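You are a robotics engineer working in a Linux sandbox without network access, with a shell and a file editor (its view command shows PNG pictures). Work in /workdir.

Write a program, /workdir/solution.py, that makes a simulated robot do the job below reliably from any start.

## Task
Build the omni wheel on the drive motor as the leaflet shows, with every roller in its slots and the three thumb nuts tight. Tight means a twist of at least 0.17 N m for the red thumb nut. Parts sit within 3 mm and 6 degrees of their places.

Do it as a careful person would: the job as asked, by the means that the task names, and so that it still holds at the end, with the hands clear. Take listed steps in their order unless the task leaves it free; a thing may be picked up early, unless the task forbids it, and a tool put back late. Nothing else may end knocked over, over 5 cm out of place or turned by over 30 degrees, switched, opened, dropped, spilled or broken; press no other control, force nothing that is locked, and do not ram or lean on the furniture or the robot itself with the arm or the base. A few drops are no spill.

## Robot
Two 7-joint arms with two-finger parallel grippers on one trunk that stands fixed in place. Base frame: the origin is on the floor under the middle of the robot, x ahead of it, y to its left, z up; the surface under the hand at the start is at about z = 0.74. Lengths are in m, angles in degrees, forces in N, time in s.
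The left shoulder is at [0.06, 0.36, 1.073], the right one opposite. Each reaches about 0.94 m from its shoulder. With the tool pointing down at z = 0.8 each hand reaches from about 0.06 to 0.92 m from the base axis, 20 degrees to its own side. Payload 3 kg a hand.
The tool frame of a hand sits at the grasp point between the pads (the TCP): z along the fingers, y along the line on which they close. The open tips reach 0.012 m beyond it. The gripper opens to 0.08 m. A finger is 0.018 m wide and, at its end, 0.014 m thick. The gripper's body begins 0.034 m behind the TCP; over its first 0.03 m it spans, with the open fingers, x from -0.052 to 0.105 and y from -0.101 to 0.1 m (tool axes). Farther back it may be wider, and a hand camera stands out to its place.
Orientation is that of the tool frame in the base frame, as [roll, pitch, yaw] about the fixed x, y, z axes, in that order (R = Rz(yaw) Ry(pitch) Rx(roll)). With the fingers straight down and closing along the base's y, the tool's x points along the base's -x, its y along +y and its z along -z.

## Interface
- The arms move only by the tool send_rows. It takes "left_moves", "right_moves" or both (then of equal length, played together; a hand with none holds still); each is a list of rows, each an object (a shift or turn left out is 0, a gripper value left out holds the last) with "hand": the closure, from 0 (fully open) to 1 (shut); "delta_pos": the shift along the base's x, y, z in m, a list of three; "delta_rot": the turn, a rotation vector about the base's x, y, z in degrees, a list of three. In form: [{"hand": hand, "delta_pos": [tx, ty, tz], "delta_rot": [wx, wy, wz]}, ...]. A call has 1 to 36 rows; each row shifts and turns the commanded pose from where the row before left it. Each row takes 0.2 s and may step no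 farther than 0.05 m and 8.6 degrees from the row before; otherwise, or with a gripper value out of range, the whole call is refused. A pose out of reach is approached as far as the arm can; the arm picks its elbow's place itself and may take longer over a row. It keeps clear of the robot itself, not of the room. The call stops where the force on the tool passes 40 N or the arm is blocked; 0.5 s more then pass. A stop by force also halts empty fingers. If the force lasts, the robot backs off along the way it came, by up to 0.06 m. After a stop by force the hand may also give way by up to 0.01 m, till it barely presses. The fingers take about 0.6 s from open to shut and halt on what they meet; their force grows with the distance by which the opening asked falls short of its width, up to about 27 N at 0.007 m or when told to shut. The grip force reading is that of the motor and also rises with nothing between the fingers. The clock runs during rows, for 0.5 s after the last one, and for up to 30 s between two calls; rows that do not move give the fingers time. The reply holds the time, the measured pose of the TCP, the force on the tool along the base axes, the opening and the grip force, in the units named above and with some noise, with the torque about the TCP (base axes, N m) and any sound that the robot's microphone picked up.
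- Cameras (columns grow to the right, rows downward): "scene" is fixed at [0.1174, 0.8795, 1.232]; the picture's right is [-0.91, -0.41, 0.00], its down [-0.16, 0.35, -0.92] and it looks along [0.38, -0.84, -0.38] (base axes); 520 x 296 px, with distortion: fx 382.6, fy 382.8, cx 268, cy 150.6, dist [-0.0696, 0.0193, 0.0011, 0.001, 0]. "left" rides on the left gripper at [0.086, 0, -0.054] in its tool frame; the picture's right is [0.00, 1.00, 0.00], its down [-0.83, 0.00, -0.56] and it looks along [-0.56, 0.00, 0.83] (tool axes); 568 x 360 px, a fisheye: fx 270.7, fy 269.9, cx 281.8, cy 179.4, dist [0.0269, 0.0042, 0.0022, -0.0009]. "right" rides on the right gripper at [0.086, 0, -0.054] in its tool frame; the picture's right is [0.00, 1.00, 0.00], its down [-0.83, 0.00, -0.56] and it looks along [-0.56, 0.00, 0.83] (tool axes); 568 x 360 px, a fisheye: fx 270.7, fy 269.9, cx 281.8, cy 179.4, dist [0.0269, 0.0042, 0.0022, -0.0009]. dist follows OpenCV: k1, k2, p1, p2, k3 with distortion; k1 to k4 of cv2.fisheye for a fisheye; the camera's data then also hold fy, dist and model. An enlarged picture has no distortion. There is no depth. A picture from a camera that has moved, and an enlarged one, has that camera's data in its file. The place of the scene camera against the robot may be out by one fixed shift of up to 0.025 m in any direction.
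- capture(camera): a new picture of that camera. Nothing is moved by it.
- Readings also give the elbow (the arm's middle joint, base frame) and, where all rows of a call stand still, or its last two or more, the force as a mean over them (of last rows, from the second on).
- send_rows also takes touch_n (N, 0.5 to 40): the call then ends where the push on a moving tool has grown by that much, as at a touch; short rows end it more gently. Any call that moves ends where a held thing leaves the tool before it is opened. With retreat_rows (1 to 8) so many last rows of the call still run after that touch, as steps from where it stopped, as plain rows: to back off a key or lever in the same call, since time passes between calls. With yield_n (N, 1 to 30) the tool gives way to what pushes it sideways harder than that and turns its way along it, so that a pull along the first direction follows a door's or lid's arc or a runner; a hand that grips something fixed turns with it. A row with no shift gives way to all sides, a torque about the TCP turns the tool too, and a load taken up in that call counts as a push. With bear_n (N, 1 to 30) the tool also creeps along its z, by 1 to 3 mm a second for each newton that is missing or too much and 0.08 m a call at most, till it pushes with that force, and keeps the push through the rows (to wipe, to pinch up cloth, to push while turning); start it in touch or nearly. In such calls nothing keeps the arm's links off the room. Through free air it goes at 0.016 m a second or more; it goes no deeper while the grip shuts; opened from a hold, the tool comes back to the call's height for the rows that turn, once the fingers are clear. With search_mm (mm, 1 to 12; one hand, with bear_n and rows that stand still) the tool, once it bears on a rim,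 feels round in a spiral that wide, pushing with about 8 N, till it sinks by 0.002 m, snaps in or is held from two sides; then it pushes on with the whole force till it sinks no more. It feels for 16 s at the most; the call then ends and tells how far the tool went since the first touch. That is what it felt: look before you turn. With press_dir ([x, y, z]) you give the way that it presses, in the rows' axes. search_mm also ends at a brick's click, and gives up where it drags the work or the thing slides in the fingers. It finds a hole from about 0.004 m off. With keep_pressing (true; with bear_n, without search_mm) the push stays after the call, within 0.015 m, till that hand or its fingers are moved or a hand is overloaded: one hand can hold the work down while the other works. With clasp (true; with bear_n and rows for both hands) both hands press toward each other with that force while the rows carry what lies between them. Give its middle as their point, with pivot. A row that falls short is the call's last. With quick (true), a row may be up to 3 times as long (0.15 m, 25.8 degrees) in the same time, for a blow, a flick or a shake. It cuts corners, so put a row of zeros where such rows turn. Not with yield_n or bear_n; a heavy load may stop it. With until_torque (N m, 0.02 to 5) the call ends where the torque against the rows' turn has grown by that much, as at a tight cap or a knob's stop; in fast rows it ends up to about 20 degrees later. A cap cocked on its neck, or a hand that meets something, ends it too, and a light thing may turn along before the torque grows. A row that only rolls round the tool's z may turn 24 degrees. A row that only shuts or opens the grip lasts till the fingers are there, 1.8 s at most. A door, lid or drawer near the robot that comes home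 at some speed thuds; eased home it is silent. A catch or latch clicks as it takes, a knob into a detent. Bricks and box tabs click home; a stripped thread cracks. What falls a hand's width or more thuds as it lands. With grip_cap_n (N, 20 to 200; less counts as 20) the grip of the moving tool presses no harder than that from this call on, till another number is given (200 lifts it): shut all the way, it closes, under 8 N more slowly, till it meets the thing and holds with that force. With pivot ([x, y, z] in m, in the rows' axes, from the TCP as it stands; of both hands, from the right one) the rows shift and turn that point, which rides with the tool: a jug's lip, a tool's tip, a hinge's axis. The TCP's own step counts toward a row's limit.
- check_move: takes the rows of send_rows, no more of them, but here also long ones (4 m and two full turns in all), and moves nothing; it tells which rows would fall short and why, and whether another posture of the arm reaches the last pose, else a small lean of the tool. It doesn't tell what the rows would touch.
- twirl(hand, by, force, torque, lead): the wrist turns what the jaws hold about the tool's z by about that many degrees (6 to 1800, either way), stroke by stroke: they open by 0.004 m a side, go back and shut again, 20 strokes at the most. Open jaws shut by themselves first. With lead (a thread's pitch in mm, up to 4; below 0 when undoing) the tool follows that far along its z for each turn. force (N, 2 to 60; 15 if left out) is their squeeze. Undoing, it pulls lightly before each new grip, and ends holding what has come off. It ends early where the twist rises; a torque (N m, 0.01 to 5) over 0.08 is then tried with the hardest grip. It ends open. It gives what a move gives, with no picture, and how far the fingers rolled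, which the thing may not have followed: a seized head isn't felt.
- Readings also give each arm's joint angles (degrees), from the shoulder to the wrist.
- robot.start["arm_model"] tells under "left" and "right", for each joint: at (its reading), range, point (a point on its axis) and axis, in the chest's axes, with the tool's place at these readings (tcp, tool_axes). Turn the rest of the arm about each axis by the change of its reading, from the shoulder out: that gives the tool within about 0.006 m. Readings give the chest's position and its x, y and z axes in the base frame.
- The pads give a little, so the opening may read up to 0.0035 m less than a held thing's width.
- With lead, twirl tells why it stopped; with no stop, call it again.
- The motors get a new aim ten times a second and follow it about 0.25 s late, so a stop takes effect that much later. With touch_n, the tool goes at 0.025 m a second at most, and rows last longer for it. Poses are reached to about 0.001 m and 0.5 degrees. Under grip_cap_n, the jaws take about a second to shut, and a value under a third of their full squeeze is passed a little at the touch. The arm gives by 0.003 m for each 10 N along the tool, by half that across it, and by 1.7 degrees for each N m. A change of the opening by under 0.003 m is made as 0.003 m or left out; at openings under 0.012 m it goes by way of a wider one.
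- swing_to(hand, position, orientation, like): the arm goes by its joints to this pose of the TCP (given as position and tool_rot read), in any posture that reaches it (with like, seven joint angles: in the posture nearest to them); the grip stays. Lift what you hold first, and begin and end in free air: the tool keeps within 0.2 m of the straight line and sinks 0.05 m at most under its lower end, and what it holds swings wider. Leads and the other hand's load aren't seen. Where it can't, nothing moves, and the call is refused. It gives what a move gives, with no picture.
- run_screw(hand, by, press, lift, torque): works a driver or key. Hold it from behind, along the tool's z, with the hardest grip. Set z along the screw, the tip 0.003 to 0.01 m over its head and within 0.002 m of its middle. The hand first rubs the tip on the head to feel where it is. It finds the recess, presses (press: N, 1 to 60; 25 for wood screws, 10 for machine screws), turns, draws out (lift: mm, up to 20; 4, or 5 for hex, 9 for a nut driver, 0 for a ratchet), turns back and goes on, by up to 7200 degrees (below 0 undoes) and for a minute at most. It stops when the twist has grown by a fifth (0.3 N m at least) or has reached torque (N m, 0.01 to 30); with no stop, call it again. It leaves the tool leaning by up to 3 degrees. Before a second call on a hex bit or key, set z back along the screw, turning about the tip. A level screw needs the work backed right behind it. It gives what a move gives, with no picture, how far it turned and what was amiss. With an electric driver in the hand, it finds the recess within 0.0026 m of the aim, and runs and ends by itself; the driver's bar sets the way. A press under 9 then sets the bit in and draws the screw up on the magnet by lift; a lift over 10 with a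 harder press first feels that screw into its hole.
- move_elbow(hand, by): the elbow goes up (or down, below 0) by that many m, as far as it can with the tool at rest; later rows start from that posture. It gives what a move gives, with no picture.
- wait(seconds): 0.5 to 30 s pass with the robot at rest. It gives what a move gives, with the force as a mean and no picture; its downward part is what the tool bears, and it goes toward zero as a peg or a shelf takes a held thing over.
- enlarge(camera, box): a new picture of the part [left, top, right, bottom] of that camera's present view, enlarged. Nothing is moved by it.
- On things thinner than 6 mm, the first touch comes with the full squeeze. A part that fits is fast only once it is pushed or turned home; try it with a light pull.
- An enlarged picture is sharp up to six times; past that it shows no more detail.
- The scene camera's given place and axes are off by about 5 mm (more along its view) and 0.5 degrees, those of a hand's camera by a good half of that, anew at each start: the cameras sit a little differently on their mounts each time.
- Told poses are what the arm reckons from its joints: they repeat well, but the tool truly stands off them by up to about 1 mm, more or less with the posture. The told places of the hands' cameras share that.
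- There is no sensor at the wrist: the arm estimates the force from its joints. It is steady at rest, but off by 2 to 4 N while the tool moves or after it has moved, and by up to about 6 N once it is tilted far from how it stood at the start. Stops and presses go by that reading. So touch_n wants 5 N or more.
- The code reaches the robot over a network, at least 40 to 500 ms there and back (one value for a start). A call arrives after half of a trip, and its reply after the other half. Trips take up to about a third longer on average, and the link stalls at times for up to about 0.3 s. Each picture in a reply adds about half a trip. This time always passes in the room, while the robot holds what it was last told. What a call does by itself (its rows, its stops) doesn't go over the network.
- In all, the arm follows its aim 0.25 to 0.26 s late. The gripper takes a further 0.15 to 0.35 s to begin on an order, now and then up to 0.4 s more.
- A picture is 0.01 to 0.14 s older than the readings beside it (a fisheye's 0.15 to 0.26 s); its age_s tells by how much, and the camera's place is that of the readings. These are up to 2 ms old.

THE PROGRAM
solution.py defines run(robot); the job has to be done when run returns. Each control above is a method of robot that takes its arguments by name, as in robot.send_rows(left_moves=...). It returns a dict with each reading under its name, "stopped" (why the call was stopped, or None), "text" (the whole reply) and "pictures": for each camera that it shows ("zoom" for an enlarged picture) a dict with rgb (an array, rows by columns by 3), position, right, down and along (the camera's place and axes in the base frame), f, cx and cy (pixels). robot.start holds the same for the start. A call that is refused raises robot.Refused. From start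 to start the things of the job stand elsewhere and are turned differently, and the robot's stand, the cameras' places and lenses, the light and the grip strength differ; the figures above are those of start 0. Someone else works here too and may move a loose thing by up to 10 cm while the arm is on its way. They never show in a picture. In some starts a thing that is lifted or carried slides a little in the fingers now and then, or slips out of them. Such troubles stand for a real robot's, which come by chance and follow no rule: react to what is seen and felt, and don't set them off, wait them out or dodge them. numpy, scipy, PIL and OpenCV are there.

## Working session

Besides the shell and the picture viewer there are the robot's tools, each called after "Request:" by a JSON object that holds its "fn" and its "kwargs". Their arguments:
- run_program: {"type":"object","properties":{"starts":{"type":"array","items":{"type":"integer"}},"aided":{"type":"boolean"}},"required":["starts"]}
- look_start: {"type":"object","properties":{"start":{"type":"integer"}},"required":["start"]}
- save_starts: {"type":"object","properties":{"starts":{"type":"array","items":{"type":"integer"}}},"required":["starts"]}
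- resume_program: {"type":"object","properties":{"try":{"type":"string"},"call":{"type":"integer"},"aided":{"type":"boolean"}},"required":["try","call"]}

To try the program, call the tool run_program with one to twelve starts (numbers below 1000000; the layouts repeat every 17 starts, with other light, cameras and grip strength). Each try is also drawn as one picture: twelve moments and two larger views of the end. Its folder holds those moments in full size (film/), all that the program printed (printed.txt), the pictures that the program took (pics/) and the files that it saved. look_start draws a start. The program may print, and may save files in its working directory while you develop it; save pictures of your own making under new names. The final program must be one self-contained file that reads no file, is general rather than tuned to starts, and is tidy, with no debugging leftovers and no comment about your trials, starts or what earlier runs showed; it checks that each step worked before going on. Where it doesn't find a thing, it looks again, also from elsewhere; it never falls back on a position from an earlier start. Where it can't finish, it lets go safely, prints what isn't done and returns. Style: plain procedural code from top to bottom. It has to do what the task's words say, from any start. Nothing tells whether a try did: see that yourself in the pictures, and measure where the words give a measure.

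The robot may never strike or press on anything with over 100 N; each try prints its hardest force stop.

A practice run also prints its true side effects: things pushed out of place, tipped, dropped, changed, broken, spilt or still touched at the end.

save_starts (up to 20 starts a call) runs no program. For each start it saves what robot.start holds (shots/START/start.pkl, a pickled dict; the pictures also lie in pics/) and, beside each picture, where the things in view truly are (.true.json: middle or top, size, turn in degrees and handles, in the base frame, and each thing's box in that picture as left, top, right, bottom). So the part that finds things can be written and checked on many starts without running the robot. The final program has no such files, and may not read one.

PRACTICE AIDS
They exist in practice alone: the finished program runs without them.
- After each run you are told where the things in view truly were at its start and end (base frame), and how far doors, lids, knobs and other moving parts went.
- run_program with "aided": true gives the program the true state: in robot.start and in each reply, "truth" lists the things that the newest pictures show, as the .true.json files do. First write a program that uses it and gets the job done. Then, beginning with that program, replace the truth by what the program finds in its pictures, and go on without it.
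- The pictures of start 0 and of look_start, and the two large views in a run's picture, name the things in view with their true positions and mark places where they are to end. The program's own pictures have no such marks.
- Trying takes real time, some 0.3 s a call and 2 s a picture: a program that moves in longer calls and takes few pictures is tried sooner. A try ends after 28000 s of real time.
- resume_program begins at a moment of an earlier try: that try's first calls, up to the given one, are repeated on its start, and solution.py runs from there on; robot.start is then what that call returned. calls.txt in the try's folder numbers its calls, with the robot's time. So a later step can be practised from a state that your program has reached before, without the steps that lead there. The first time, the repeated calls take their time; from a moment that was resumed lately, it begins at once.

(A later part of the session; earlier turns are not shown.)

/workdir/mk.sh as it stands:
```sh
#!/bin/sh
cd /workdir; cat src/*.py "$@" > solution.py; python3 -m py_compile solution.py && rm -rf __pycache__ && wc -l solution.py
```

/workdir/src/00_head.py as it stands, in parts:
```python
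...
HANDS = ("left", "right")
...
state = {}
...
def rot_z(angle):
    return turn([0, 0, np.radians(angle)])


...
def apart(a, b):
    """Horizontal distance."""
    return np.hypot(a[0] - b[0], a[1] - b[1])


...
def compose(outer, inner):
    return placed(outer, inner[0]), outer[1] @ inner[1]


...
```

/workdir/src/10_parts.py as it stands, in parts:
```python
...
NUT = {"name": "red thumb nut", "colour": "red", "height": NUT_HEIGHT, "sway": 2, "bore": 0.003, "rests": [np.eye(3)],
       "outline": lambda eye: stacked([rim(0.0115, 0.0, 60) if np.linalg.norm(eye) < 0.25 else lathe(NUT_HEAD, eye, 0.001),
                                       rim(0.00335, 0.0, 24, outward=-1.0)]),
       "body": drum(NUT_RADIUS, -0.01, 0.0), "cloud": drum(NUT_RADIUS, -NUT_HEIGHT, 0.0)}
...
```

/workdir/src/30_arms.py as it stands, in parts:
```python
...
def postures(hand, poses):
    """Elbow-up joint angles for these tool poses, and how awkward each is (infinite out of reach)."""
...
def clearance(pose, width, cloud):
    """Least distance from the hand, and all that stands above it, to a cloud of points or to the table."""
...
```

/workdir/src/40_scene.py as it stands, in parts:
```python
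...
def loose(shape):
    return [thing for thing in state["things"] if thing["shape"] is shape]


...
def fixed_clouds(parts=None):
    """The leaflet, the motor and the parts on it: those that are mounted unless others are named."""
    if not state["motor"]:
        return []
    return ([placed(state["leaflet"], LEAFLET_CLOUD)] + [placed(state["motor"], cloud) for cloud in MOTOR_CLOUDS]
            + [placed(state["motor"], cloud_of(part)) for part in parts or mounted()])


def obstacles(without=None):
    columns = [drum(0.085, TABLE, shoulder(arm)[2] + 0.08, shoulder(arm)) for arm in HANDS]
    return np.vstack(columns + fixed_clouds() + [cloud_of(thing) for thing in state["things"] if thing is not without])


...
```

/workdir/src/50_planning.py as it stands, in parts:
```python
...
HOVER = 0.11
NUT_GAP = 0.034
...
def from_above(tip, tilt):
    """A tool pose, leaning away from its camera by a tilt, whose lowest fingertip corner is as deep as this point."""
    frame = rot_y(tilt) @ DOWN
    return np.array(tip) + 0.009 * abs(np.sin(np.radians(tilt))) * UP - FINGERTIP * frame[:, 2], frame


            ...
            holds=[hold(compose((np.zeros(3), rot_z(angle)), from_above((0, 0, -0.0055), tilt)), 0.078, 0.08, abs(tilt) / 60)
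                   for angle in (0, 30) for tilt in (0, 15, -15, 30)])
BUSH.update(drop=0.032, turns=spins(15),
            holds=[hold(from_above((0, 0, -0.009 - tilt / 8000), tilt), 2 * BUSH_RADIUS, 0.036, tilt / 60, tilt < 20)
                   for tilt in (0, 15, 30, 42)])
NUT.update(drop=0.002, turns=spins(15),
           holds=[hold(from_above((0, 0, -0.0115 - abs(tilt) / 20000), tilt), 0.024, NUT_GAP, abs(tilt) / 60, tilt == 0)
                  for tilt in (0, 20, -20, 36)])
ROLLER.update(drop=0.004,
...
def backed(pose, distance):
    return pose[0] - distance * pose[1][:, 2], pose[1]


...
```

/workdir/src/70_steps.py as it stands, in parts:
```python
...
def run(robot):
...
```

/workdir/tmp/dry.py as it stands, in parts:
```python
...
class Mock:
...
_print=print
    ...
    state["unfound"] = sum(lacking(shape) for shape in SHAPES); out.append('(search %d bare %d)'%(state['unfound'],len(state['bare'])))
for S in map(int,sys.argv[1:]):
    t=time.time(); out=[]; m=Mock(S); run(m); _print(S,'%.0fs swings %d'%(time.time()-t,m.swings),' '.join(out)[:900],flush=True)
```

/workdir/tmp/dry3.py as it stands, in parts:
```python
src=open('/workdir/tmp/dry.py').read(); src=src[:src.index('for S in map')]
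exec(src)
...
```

```bash
cd /workdir; cat > tmp/dry4.py <<'E'
src=open('/workdir/tmp/dry.py').read(); src=src[:src.index('for S in map')]
exec(src)
class Stop(Exception): pass
def pick(c):
    t=min(loose(NUT),key=lambda t:apart(t['pose'][0],state['motor'][0])); cloud=obstacles(t); leaf=fixed_clouds()[0]
    _print(t['pose'][0],state['motor'],state['leaflet'])
    for tilt in range(-20,41,5):
        res=[]
        for yaw in range(0,360,5):
            g=compose((t['pose'][0],rot_z(yaw)),from_above((0,0,-0.0115),tilt)); r=clearance(g,0.034,cloud)
            if r>0.0: res.append((yaw,round(r*1000),round(1000*clearance(backed(g,HOVER),0.034,cloud)),[round(float(postures(h,[g])[1][0]),1) for h in HANDS]))
        _print(tilt,res[::2])
    raise Stop
for S in map(int,sys.argv[1:]):
    try: run(Mock(S))
    except Stop: pass
E
python3 tmp/dry4.py 3 | cut -c1-330
```

```text
[0.58 0.01 0.76] (array([0.46, 0.02, 0.74]), array([[-0.03,  1.  ,  0.  ],
       [-1.  , -0.03, -0.  ],
       [-0.  , -0.  ,  1.  ]])) (array([0.62, 0.07, 0.74]), array([[ 1.  ,  0.03,  0.  ],
       [-0.03,  1.  ,  0.  ],
       [ 0.  ,  0.  ,  1.  ]]))
-20 [(30, 2, 16, [0.2, 0.0]), (325, 7, 19, [0.0, 0.3])]
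-15 [(30, 8, 23, [0.0, 0.0]), (40, 3, 21, [0.1, 0.0]), (315, 3, 22, [0.0, 0.3]), (325, 8, 30, [0.0, 0.0])]
-10 [(30, 7, 33, [0.0, 0.0]), (40, 3, 27, [0.0, 0.0]), (320, 3, 37, [0.0, 0.0])]
-5 [(30, 6, 41, [0.0, 0.0]), (40, 1, 36, [0.0, 0.0]), (325, 6, 42, [0.0, 0.0])]
0 [(25, 0, 48, [0.0, 0.0]), (35, 0, 50, [0.0, 0.0]), (330, 0, 45, [0.0, 0.0])]
5 [(5, 7, 53, [0.0, 0.0]), (15, 7, 57, [0.0, 0.0]), (25, 7, 50, [0.0, 0.0]), (215, 0, 41, [0.0, 0.0]), (330, 4, 48, [0.0, 0.0])]
10 [(0, 0, 47, [0.0, 0.0]), (10, 7, 46, [0.0, 0.0]), (20, 7, 44, [0.0, 0.0]), (135, 2, 31, [0.3, 0.0]), (145, 6, 34, [0.0, 0.0]), (160, 1, 31, [0.0, 0.0]), (210, 6, 33, [0.0, 0.0]), (220, 3, 27, [0.0, 0.0]), (335, 4, 42, [0.0, 0.0]), (350, 1, 46, [0.0, 0.0])]
15 [(0, 5, 32, [0.0, 0.0]), (10, 5, 31, [0.0, 0.0]), (20, 5, 32, [0.0, 0.0]), (135, 3, 22, [inf, 0.0]), (145, 8, 28, [0.0, 0.0]), (155, 4, 22, [0.0, 0.0]), (165, 6, 22, [0.0, 0.0]), (175, 6, 22, [0.0, 0.0]), (185, 6, 22, [0.0, 0.0]), (195, 8, 30, [0.0, 0.0]), (205, 8, 26, [0.0, 0.0]), (215, 8, 21, [0.0, 0.0]), (335, 1, 30, [0.0,
20 [(0, 0, 18, [0.0, 0.0]), (15, 0, 17, [0.0, 0.0]), (145, 7, 19, [0.1, 0.0]), (155, 0, 16, [0.0, 0.0]), (190, 2, 21, [0.0, 0.0]), (200, 3, 17, [0.0, 0.0]), (210, 2, 16, [0.0, 0.0]), (340, 0, 17, [0.0, 0.0])]
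25 [(145, 2, 10, [0.5, 0.0])]
30 []
35 []
40 []
```

```bash
cd /workdir; python3 - <<'E'
def sub(path, a, b, n=1):
    s=open(path).read(); assert s.count(a)>=1, (path,a); open(path,'w').write(s.replace(a,b) if n==0 else s.replace(a,b,n))
P='src/50_planning.py'
sub(P,'''0.024, NUT_GAP, abs(tilt) / 60, tilt == 0)
                  for tilt in (0, 20, -20, 36)])''','''0.024, NUT_GAP, abs(tilt) / 40, tilt < 30)
                  for tilt in (0, 7, 15, -12, 24, -24, 36)])''')
sub(P,'for tilt in (0, 15, -15, 30)])\n\n\ndef tool_at','for tilt in (0, 10, -10, 20, -20, 32)])\n\n\ndef tool_at')
sub(P,'for tilt in (0, 15, 30, 42)]','for tilt in (0, 8, 15, 30, 42)]')
E
python3 tmp/dry.py 3 | cut -c1-400; ./mk.sh dev/hooks.py
```

```text
3 37s swings 87 (search 0 bare 197) brR1.9/0 [aside 120]reR1.6/7 grR2.4/14 blR2.0/0 blR2.0/0 blR1.9/0 blR2.0/0 blR2.1/0 blR2.2/0 orR1.9/0 blR2.4/18 blL2.6/0 blL1.9/0 blL2.1/0 blR3.7/30 blR3.3/30 whL3.3/0 meL2.0/0 reL2.4/7 reR2.6/0 reR2.1/0 {Trying again: the right arm has no clear way} reR2.1/0
1769 solution.py
```

Request:
{"fn": "run_program", "kwargs": {"starts": [17,20,22,26]}}

```text
start 17: the program ran to its end; ended at 1460 s after 1129 calls; force stops 0; side effects: none; picture: runs/019_start17/film.png
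truly, at the start (base frame, m): drive motor middle [0.417, -0.052, 0.806], turned 175.0 degrees; brass bush middle [0.368, -0.184, 0.762], turned 55.0 degrees; grey star plate middle [0.321, 0.15, 0.746], turned -38.0 degrees; orange star plate middle [0.53, 0.125, 0.754], turned -98.0 degrees; white star plate middle [0.548, 0.357, 0.744], turned -75.0 degrees; clamp ring middle [0.288, -0.197, 0.743], turned 88.0 degrees; blue roller middle [0.631, -0.28, 0.752], turned 177.0 degrees; blue roller middle [0.266, -0.249, 0.754], turned 85.0 degrees; blue roller middle [0.343, -0.297, 0.752], turned 123.0 degrees; blue roller middle [0.514, -0.537, 0.752], turned -105.0 degrees; blue roller middle [0.54, -0.309, 0.758], turned -91.0 degrees; blue roller middle [0.661, -0.402, 0.752], turned -141.0 degrees; blue roller middle [0.608, -0.1, 0.752], turned -145.0 degrees; blue roller middle [0.369, -0.465, 0.752], turned -18.0 degrees; blue roller middle [0.29, -0.036, 0.752], turned -110.0 degrees; blue roller middle [0.575, -0.528, 0.752], turned 48.0 degrees
truly, at the end (base frame, m): drive motor middle [0.416, -0.053, 0.806], turned 173.0 degrees; brass bush middle [0.416, -0.054, 0.828], turned -24.0 degrees; grey star plate middle [0.416, -0.053, 0.812], turned -8.0 degrees; orange star plate middle [0.416, -0.053, 0.832], turned -127.0 degrees; white star plate middle [0.415, -0.054, 0.849], turned -127.0 degrees; clamp ring middle [0.416, -0.054, 0.857], turned 113.0 degrees; blue roller middle [0.441, -0.111, 0.814], turned -157.0 degrees; blue roller middle [0.358, -0.079, 0.842], turned 113.0 degrees; blue roller middle [0.409, -0.116, 0.842], turned 173.0 degrees; blue roller middle [0.378, -0.104, 0.814], turned 143.0 degrees; blue roller middle [0.473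, -0.029, 0.842], turned -67.0 degrees; blue roller middle [0.478, -0.062, 0.814], turned -97.0 degrees; blue roller middle [0.354, -0.046, 0.814], turned -98.0 degrees; blue roller middle [0.365, -0.016, 0.842], turned 53.0 degrees; blue roller middle [0.391, 0.004, 0.814], turned -157.0 degrees; blue roller middle [0.454, -0.003, 0.814], turned 142.0 degrees

start 20: the program ran to its end; ended at 1537 s after 1180 calls; force stops 0; side effects: none; picture: runs/019_start20/film.png
truly, at the start (base frame, m): drive motor middle [0.456, 0.016, 0.806], turned -92.0 degrees; brass bush middle [0.312, 0.325, 0.762], turned -90.0 degrees; grey star plate middle [0.309, 0.195, 0.746], turned -86.0 degrees; orange star plate middle [0.504, 0.214, 0.754], turned -179.0 degrees; white star plate middle [0.42, 0.459, 0.744], turned -7.0 degrees; clamp ring middle [0.288, -0.038, 0.743], turned -106.0 degrees; blue roller middle [0.441, -0.304, 0.758], turned 5.0 degrees; blue roller middle [0.265, -0.128, 0.752], turned 39.0 degrees; blue roller middle [0.374, -0.287, 0.758], turned 107.0 degrees; blue roller middle [0.453, -0.465, 0.752], turned 74.0 degrees; blue roller middle [0.32, -0.349, 0.752], turned -11.0 degrees; blue roller middle [0.256, -0.386, 0.752], turned -87.0 degrees; blue roller middle [0.217, 0.046, 0.752], turned 180.0 degrees; blue roller middle [0.305, -0.277, 0.752], turned 60.0 degrees; blue roller middle [0.489, -0.21, 0.758], turned 3.0 degrees; blue roller middle [0.568, -0.157, 0.752], turned -84.0 degrees
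truly, at the end (base frame, m): drive motor middle [0.456, 0.014, 0.806], turned -93.0 degrees; brass bush middle [0.456, 0.014, 0.828], turned 50.0 degrees; grey star plate middle [0.456, 0.014, 0.812], turned -153.0 degrees; orange star plate middle [0.456, 0.014, 0.832], turned 147.0 degrees; white star plate middle [0.456, 0.014, 0.849], turned -93.0 degrees; clamp ring middle [0.456, 0.014, 0.857], turned -93.0 degrees; blue roller middle [0.508, -0.02, 0.814], turned 57.0 degrees; blue roller middle [0.518, 0.011, 0.842], turned 87.0 degrees; blue roller middle [0.49, 0.066, 0.842], turned 147.0 degrees; blue roller middle [0.512, 0.042, 0.814], turned 117.0 degrees; blue roller middle [0.422, -0.039, 0.842], turned -33.0 degrees; blue roller middle [0.485, -0.042, 0.842], turned 27.0 degrees; blue roller middle [0.459, 0.076, 0.814], turned 177.0 degrees; blue roller middle [0.393, 0.016, 0.842], turned 87.0 degrees; blue roller middle [0.403, 0.048, 0.814], turned 57.0 degrees; blue roller middle [0.4, -0.015, 0.814], turned -63.0 degrees

start 22: the program ran to its end; ended at 1638 s after 1164 calls; force stops 0; side effects: none; picture: runs/019_start22/film.png
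truly, at the start (base frame, m): drive motor middle [0.421, 0.057, 0.806], turned -88.0 degrees; brass bush middle [0.301, 0.118, 0.762], turned -112.0 degrees; grey star plate middle [0.3, 0.235, 0.746], turned -98.0 degrees; orange star plate middle [0.482, 0.282, 0.754], turned -93.0 degrees; white star plate middle [0.505, 0.477, 0.744], turned -30.0 degrees; clamp ring middle [0.269, 0.017, 0.743], turned -81.0 degrees; blue roller middle [0.266, -0.2, 0.752], turned 140.0 degrees; blue roller middle [0.337, -0.262, 0.752], turned 110.0 degrees; blue roller middle [0.212, -0.125, 0.752], turned -106.0 degrees; blue roller middle [0.564, -0.127, 0.752], turned 87.0 degrees; blue roller middle [0.234, -0.266, 0.752], turned -18.0 degrees; blue roller middle [0.302, -0.328, 0.752], turned 179.0 degrees; blue roller middle [0.287, -0.06, 0.752], turned -130.0 degrees; blue roller middle [0.215, 0.048, 0.752], turned 53.0 degrees; blue roller middle [0.368, -0.145, 0.758], turned -81.0 degrees; blue roller middle [0.34, 0.027, 0.752], turned -107.0 degrees
truly, at the end (base frame, m): drive motor middle [0.42, 0.056, 0.806], turned -91.0 degrees; brass bush middle [0.421, 0.057, 0.828], turned -113.0 degrees; grey star plate middle [0.42, 0.057, 0.812], turned -151.0 degrees; orange star plate middle [0.42, 0.057, 0.832], turned -91.0 degrees; white star plate middle [0.42, 0.057, 0.849], turned -91.0 degrees; clamp ring middle [0.42, 0.056, 0.857], turned -91.0 degrees; blue roller middle [0.389, 0.003, 0.842], turned 149.0 degrees; blue roller middle [0.42, -0.006, 0.814], turned 179.0 degrees; blue roller middle [0.357, 0.057, 0.842], turned -91.0 degrees; blue roller middle [0.474, 0.088, 0.814], turned 119.0 degrees; blue roller middle [0.451, 0.111, 0.842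], turned -31.0 degrees; blue roller middle [0.452, 0.003, 0.842], turned -150.0 degrees; blue roller middle [0.483, 0.057, 0.842], turned -91.0 degrees; blue roller middle [0.366, 0.088, 0.814], turned 59.0 degrees; blue roller middle [0.474, 0.026, 0.814], turned -120.0 degrees; blue roller middle [0.366, 0.026, 0.814], turned -61.0 degrees

start 26: the program ran to its end; ended at 1596 s after 1176 calls; force stops 0; side effects: none; picture: runs/019_start26/film.png
truly, at the start (base frame, m): drive motor middle [0.549, 0.058, 0.806], turned -77.0 degrees; brass bush middle [0.392, 0.097, 0.762], turned 75.0 degrees; grey star plate middle [0.339, 0.227, 0.746], turned -86.0 degrees; orange star plate middle [0.534, 0.296, 0.754], turned -93.0 degrees; white star plate middle [0.346, 0.436, 0.744], turned 17.0 degrees; clamp ring middle [0.305, 0.009, 0.743], turned -76.0 degrees; blue roller middle [0.639, -0.396, 0.752], turned -34.0 degrees; blue roller middle [0.418, -0.02, 0.752], turned 30.0 degrees; blue roller middle [0.542, -0.226, 0.758], turned 102.0 degrees; blue roller middle [0.291, -0.058, 0.752], turned 22.0 degrees; blue roller middle [0.279, -0.098, 0.752], turned -79.0 degrees; blue roller middle [0.423, -0.297, 0.758], turned -73.0 degrees; blue roller middle [0.355, -0.082, 0.752], turned -152.0 degrees; blue roller middle [0.62, -0.264, 0.752], turned 151.0 degrees; blue roller middle [0.382, 0.017, 0.752], turned 99.0 degrees; blue roller middle [0.552, -0.024, 0.752], turned -5.0 degrees
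truly, at the end (base frame, m): drive motor middle [0.549, 0.057, 0.806], turned -77.0 degrees; brass bush middle [0.549, 0.057, 0.828], turned 55.0 degrees; grey star plate middle [0.549, 0.058, 0.812], turned -78.0 degrees; orange star plate middle [0.55, 0.057, 0.832], turned -138.0 degrees; white star plate middle [0.55, 0.057, 0.849], turned -18.0 degrees; clamp ring middle [0.55, 0.057, 0.857], turned -78.0 degrees; blue roller middle [0.536, 0.119, 0.814], turned 12.0 degrees; blue roller middle [0.563, -0.004, 0.814], turned 12.0 degrees; blue roller middle [0.596, 0.1, 0.814], turned 132.0 degrees; blue roller middle [0.569, 0.117, 0.842], turned -18.0 degrees; blue roller middle [0.488, 0.044, 0.842], turned -78.0 degrees; blue roller middle [0.611, 0.07, 0.842], turned -78.0 degrees; blue roller middle [0.507, 0.104, 0.842], turned -138.0 degrees; blue roller middle [0.503, 0.015, 0.814], turned 133.0 degrees; blue roller middle [0.53, -0.002, 0.842], turned -18.0 degrees; blue roller middle [0.489, 0.076, 0.814], turned 72.0 degrees
```

```bash
cd /workdir; cat > tmp/lg.sh <<'E'
#!/bin/sh
# events out of the ordinary
for d in /workdir/runs/$1*; do echo "== $(basename $d) picks $(grep -c 'PICK' $d/log.txt) grip $(grep -m1 shut $d/log.txt | awk '{print $5}') wiggles $(grep -c WIGGLE $d/log.txt) strokes $(grep -c 'nut z' $d/log.txt)"
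grep -E "ASIDE [a-z]|TROUBLE|CRASH|!|PRESS_HOME|DONE|${2:-zzzz}" $d/log.txt | sed -E 's/the force on the tool changed by.*/touch/; s/ star plate//; s/blue roller/roller/; s/  +/ /g; s/Trying again: //; s/(ASIDE .* d [0-9]+ lean [0-9]+).*/\1/' | cut -c1-${3:-150} | head -${4:-25}; done
E
tmp/lg.sh 019
```

```text
== 019_start17 picks 20 grip 32.3 wiggles 12 strokes 48
 149.7 c83 TROUBLE the brass bush does not go down
 644.1 c501 TROUBLE the roller is not seen well in the fingers
 747.4 c583 TROUBLE the white is not seen in its place
 750.9 c587 PRESS_HOME
1192.4 c927 TROUBLE the red thumb nut is not seen in its place
1439.8 c1114 TROUBLE a red thumb nut is not in its place
1453.8 c1126 DONE [415.3 -53.6 740. ] 173.0
== 019_start20 picks 34 grip 21.2 wiggles 6 strokes 49
 97.8 c52 TROUBLE swing_to was refused: it found no way there; nothing moved
 97.8 c52 TROUBLE swing_to was refused: it found no way there; nothing moved
 97.8 c52 TROUBLE swing_to was refused: it found no way there; nothing moved
 97.8 c52 TROUBLE swing_to was refused: it found no way there; nothing moved
 97.8 c52 TROUBLE swing_to was refused: it found no way there; nothing moved
 97.8 c52 TROUBLE swing_to was refused: it found no way there; nothing moved
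 97.8 c52 TROUBLE swing_to was refused: it found no way there; nothing moved
 148.0 c80 TROUBLE the brass bush does not go down
 167.5 c97 PICK-ASIDE red thumb nut right cost 1.62 [576.9 11. 756.2] d 122 lean 7
 178.6 c104 TROUBLE the red thumb nut is not where it was
 185.4 c109 PICK-ASIDE red thumb nut right cost 1.34 [557.8 80.6 756. ] d 121 lean 0
 573.5 c432 TROUBLE swing_to was refused: it found no way there; nothing moved
 573.5 c432 TROUBLE swing_to was refused: it found no way there; nothing moved
 573.5 c432 TROUBLE swing_to was refused: it found no way there; nothing moved
 607.9 c460 TROUBLE swing_to was refused: it found no way there; nothing moved
 753.3 c576 ! send_rows stopped in row 4 (left hand): the held thing left the tool; the commanded pose is now the measured one | 
 753.3 c576 TROUBLE the white slipped out of the fingers
 800.1 c615 TROUBLE the white is not seen in its place
 803.5 c619 PRESS_HOME
1502.6 c1142 TROUBLE a red thumb nut is not in its place
1515.9 c1154 TROUBLE a red thumb nut is not in its place
1531.4 c1166 DONE [455.4 13.4 740. ] -93.0
== 019_start22 picks 23 grip 27.3 wiggles 3 strokes 50
 185.5 c103 PICK-ASIDE roller right cost 1.18 [339.8 26.9 752.5] d 86 lean 0
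 609.5 c433 TROUBLE swing_to was refused: it found no way there; nothing moved
 732.0 c527 PICK-ASIDE roller right cost 1.87 [433.7 -75.8 752.5] d 134 lean 10
 860.3 c620 TROUBLE the white is not seen in its place
 864.0 c624 PRESS_HOME
1630.8 c1160 DONE [420.7 56.6 740. ] -90.7
== 019_start26 picks 24 grip 42.1 wiggles 2 strokes 48
 136.6 c80 TROUBLE the brass bush is not seen in its place
 141.9 c84 PICK-ASIDE roller right cost 1.72 [419.5 -16.7 752.5] d 150 lean 0
 178.8 c110 PICK-ASIDE roller right cost 1.08 [553.7 -21.4 752.5] d 79 lean 8
 223.1 c142 TROUBLE swing_to was refused: it found no way there; nothing moved
 228.2 c147 TROUBLE swing_to was refused: it found no way there; nothing moved
1469.2 c1094 TROUBLE a red thumb nut is not in its place
1484.5 c1106 TROUBLE a red thumb nut is not in its place
1501.6 c1118 TROUBLE a red thumb nut is not in its place
1522.4 c1130 TROUBLE a red thumb nut is not in its place
1553.1 c1147 TROUBLE a red thumb nut is not in its place
1569.6 c1159 TROUBLE a red thumb nut is not in its place
1588.8 c1171 DONE [550.5 57.7 740. ] -77.7
```

View /workdir/runs/019_start17/film.png

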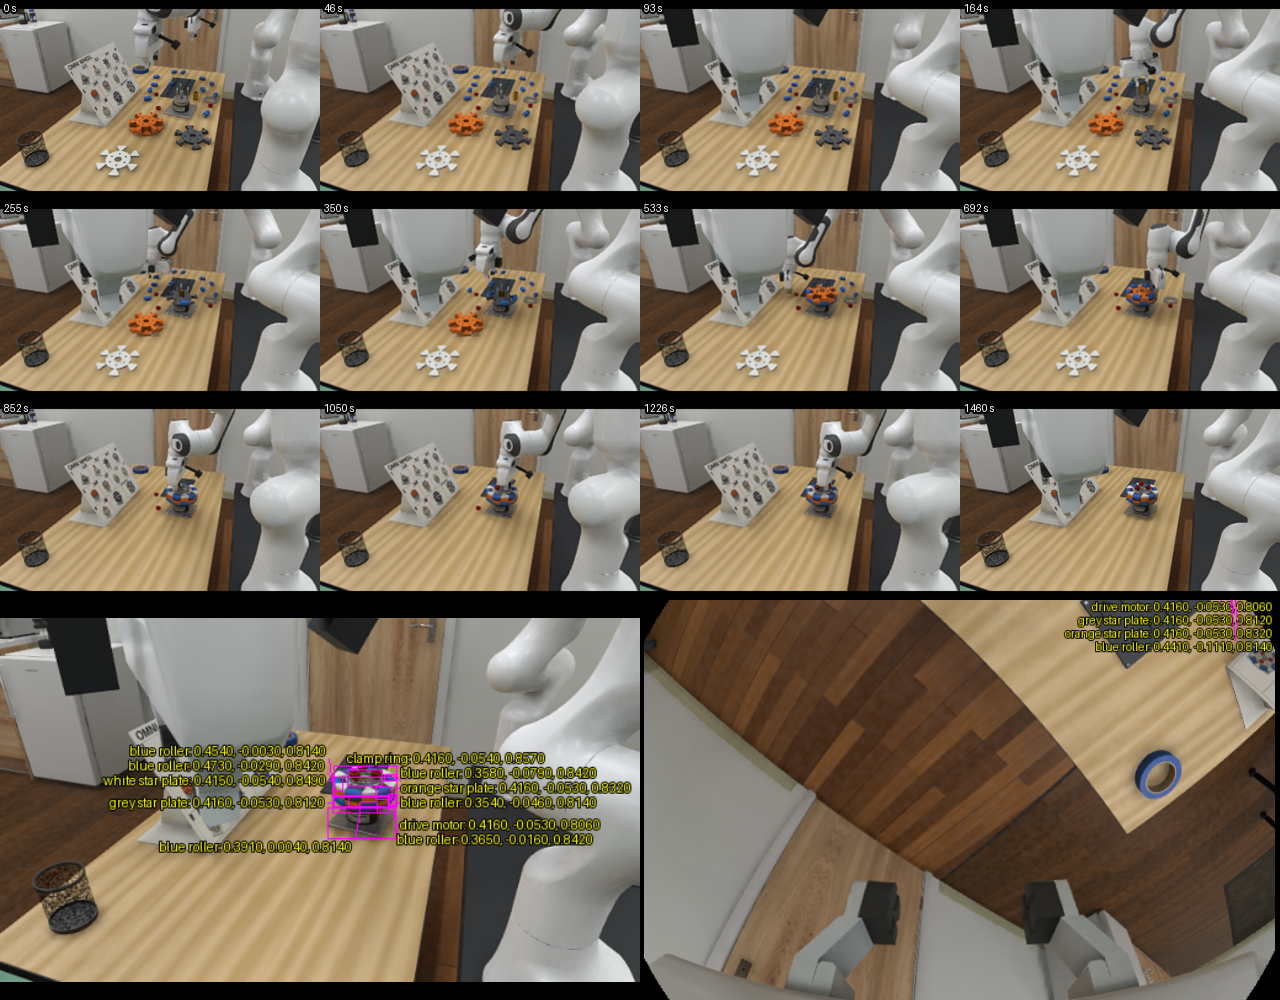

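```bash
cd /workdir; c() { sed -E 's/  +/ /g; s/ star plate//; s/blue roller/roller/; s/red thumb //' | cut -c1-140; }; awk '$1>125 && $1<172' runs/019_start17/log.txt | c; echo; awk '$1>125 && $1<168' runs/019_start20/log.txt | grep -E "feel|lowered|fit" | c; echo; awk '$1>128 && $1<142' runs/019_start26/log.txt | c; echo; awk '$1>630 && $1<650' runs/019_start17/log.txt | c; echo;  awk '$1>1455 && $1<1490' runs/019_start26/log.txt | c
```

```text
 125.2 c72 fit v15 brass bush q=0.98 [ 0.2 0.2 -0.3] mm [-0.1 0.1 0. ] deg
 126.7 c73 feel [ 0.4 -0.4 0.6] mm [-0. -0. -0.1] deg F [0.0, 1.3, -3.2]
 132.1 c77 feel TOUCH [-0.2 0.3 26.8] mm [-0.3 -0.1 -0.1] deg F [-1.3, 0.2, -1.2]
 132.1 c77 WIGGLE
 138.1 c79 feel TOUCH [ 0.3 0.9 22.2] mm [-0.2 -0.5 0.2] deg F [-0.2, 3.7, -2.8]
 138.1 c79 WIGGLE
 143.9 c81 feel TOUCH [ 0.4 0.2 14.9] mm [ 0.4 -0. 0.3] deg F [4.4, 3.3, -9.1]
 143.9 c81 WIGGLE
 149.7 c83 feel TOUCH [-0.4 -0.5 9.6] mm [0. 0.3 0.1] deg F [3.1, 2.4, -6.8]
 149.7 c83 lowered load-seat [-0.4 -0.5 9.6] mm [0. 0.3 0.1] deg held [-0.3 -0.1 0.8] mm [-0.7 -0.2 4.1] deg
 149.7 c83 TROUBLE Trying again: the brass bush does not go down
 155.1 c87 fit v16 brass bush q=0.98 [-0. 0.1 -0.3] mm [ 0.5 1.2 -0. ] deg
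 155.1 c87 fit v16 drive motor q=0.81 [-0.8 -0.7 0.4] mm [ 0.2 -0.1 -1.7] deg
 157.8 c90 fit v17 brass bush q=1.00 [-0.1 0.1 0.3] mm [ 0. -0. 0.] deg
 159.3 c91 feel [0.1 0.7 0. ] mm [0. 0.2 0.2] deg F [0.1, 1.5, -1.5]
 164.3 c95 feel [-0.1 -0.6 1.3] mm [-0.1 -0.3 -0.2] deg F [-1.4, 1.1, -2.4]
 164.3 c95 lowered load-seat [-0.1 -0.6 30. ] mm [-0.1 -0.3 -0.2] deg held [-0.1 -0. 0.9] mm [-0.1 0.9 4.2] deg
 168.9 c100 fit v18 brass bush q=0.98 [ 0.3 -0.7 -0. ] mm [ 0.2 0. -0. ] deg
 168.9 c100 CHECK_WHEEL

 125.2 c70 feel [ 0.4 -0.8 0. ] mm [-0.1 0.1 0.1] deg F [2.1, 3.0, -1.6]
 130.7 c74 feel TOUCH [-0.1 -0.3 26.8] mm [-0.2 0.1 0.1] deg F [2.0, 3.4, -0.1]
 136.5 c76 feel TOUCH [-0.2 0.7 25.9] mm [-0.3 0.1 -0.3] deg F [2.9, 3.1, -0.9]
 142.3 c78 feel TOUCH [-0.8 0.6 20.1] mm [ 0.1 -0.2 -0.1] deg F [1.5, 6.2, -4.3]
 148.0 c80 feel TOUCH [-0.9 0.3 16.9] mm [-0.1 0. -0.1] deg F [1.5, 5.7, -2.7]
 148.0 c80 lowered load-seat [-0.9 0.3 16.9] mm [-0.1 0. -0.1] deg held [-1.3 0. 1.7] mm [0. 0.3 0.3] deg
 153.9 c84 fit v16 brass bush q=0.97 [-0.4 0.4 -0.9] mm [ 0.6 -2. -0. ] deg
 153.9 c84 fit v16 drive motor q=0.84 [-0.6 -0.8 0.7] mm [ 0.1 -0. 0.2] deg
 156.4 c87 fit v17 brass bush q=0.98 [-0.1 -0. 0. ] mm [-0. -0. -0.5] deg
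 158.0 c88 feel [-1. -0. -0.6] mm [ 0.3 -0.1 -0.2] deg F [2.0, 1.3, -2.7]
 163.1 c92 feel [-0.3 -0.3 -0.3] mm [-0.2 0.3 0.2] deg F [2.9, 0.9, -2.1]
 163.1 c92 lowered load-seat [-0.4 -0.3 27.7] mm [-0.2 0.3 0.2] deg held [-2.2 0.1 2.4] mm [1.7 1.3 1.3] deg
 167.5 c97 fit v18 brass bush q=1.00 [ 0.2 -0.4 1. ] mm [-0. 0. -0.] deg

 131.7 c75 feel [0.1 0.1 0. ] mm [-0.3 -0.1 -0.2] deg F [0.8, -1.3, -1.7]
 131.7 c75 lowered load-seat [ 0.1 0.1 29.8] mm [-0.3 -0.1 -0.2] deg held [-0.5 -0.5 1.3] mm [-1.2 0.1 2.9] deg
 136.6 c80 fit v16 brass bush q=0.95 [-1.6 -1.4 2.4] mm [ 0.5 -0.2 -5.1] deg
 136.6 c80 TROUBLE Trying again: the brass bush is not seen in its place
 136.6 c80 CHECK_WHEEL
 141.9 c84 fit v17 drive motor q=0.82 [ 0.1 -0. -0.2] mm [ 0.5 -0.3 -0. ] deg
 141.9 c84 fit v17 brass bush q=0.95 [-1.1 -1. -0. ] mm [ 0.3 -0.2 0. ] deg
 141.9 c84 PICK-ASIDE roller right cost 1.72 [419.5 -16.7 752.5] d 150 lean 0 yaw 122 w 0.038 [ 44. 27. 0. 136. -0. 17. -79.]

 632.1 c491 fit v84 roller q=0.97 [ 0.2 -0. 0.1] mm [0.1 0.1 0.1] deg
 634.6 c492 feel [ 0.3 0.4 -0.6] mm [ 0.2 -0. 0.1] deg F [-0.6, 2.8, -0.3]
 638.7 c496 shut 0.0367 32.3 [1.7, 3.3, -1.0]
 644.1 c501 fit v85 roller q=0.17 [-3.6 -2.1 5.4] mm [-3.3 -1.8 -4.7] deg
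 644.1 c501 TROUBLE Trying again: the roller is not seen well in the fingers
 648.8 c505 fit v86 roller q=0.99 [-4.9 3.1 -4.1] mm [-1.5 -0.5 -1.1] deg
 648.8 c505 fit v86 orange q=0.96 [-0.1 -0.3 -0.1] mm [ 0. 0. -0.1] deg

1459.0 c1086 fit v178 clamp ring q=0.93 [ 0.5 -0.1 0.4] mm [ 0.5 -0.2 -0.4] deg
1459.0 c1086 fit v178 nut q=0.68 [-0.7 0. 2.4] mm [ 0.7 -0.2 -0. ] deg
1459.0 c1086 fit v178 nut q=0.76 [-3.3 -1.7 9. ] mm [-0.9 0.2 -0. ] deg
1459.0 c1086 fit v178 nut q=0.90 [-0.8 -1.3 7.6] mm [ 1. -0.1 -0. ] deg
1464.1 c1090 fit v179 clamp ring q=0.91 [-0.4 0.3 0.7] mm [-0.2 -0.3 -0.1] deg
1464.1 c1090 fit v179 nut q=0.73 [-3.3 -0.4 8.7] mm [ 2.4 -0.6 0. ] deg
1464.1 c1090 fit v179 nut q=0.89 [-0.8 -0.1 7.7] mm [-0.5 -0.3 -0. ] deg
1469.2 c1094 fit v180 clamp ring q=0.97 [0.1 0.2 0.3] mm [-0. -0.1 0.1] deg
1469.2 c1094 fit v180 nut q=0.79 [-2.4 0.6 8.8] mm [-1.6 -3.7 0.2] deg
1469.2 c1094 fit v180 nut q=0.82 [0.3 0.7 8.1] mm [-1.6 -0.5 0. ] deg
1469.2 c1094 TROUBLE Trying again: a nut is not in its place
1469.2 c1094 CHECK_WHEEL
1474.3 c1098 fit v181 clamp ring q=0.89 [ 0.1 -0.2 0.7] mm [-0.3 -0.5 -0.1] deg
1474.3 c1098 fit v181 nut q=0.75 [-2.1 1.7 7.2] mm [-0.4 -1.4 0. ] deg
1474.3 c1098 fit v181 nut q=0.70 [-3.5 -0.3 9.1] mm [ 0.4 -0.8 -0. ] deg
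1474.3 c1098 fit v181 nut q=0.89 [-0.8 -0.1 7.6] mm [-0.4 0. 0. ] deg
1479.6 c1102 fit v182 clamp ring q=0.95 [ 0.1 -0.3 0.2] mm [ 0.4 -0. 0.1] deg
1479.6 c1102 fit v182 nut q=0.69 [-0.7 0. 1.5] mm [ 1.8 -2.2 -0. ] deg
1479.6 c1102 fit v182 nut q=0.75 [-3.3 -1.6 8.7] mm [-0.7 -0.3 -0. ] deg
1479.6 c1102 fit v182 nut q=0.92 [-0.8 -1.3 7.7] mm [ 0.8 0.2 -0. ] deg
1484.5 c1106 fit v183 clamp ring q=1.00 [ 0.5 -0. 0.2] mm [-0.3 0.1 -0. ] deg
1484.5 c1106 fit v183 nut q=0.69 [-1.4 -1.3 6.1] mm [ 0.4 5.6 -0. ] deg
1484.5 c1106 fit v183 nut q=0.74 [-1.1 -0. 0.5] mm [ 0.7 0.2 -0. ] deg
1484.5 c1106 TROUBLE Trying again: a nut is not in its place
1484.5 c1106 CHECK_WHEEL
1489.7 c1110 fit v184 clamp ring q=0.95 [-0.6 -0.1 0.4] mm [ 0.6 -0.1 0. ] deg
1489.7 c1110 fit v184 nut q=0.79 [-2.3 0.7 8.7] mm [ 0.3 -2.7 -0. ] deg
1489.7 c1110 fit v184 nut q=0.75 [-3.4 -1.8 9.4] mm [-1. 0.4 -0. ] deg
1489.7 c1110 fit v184 nut q=0.87 [-0.7 -1.4 7.7] mm [ 1.2 0. -0. ] deg
```

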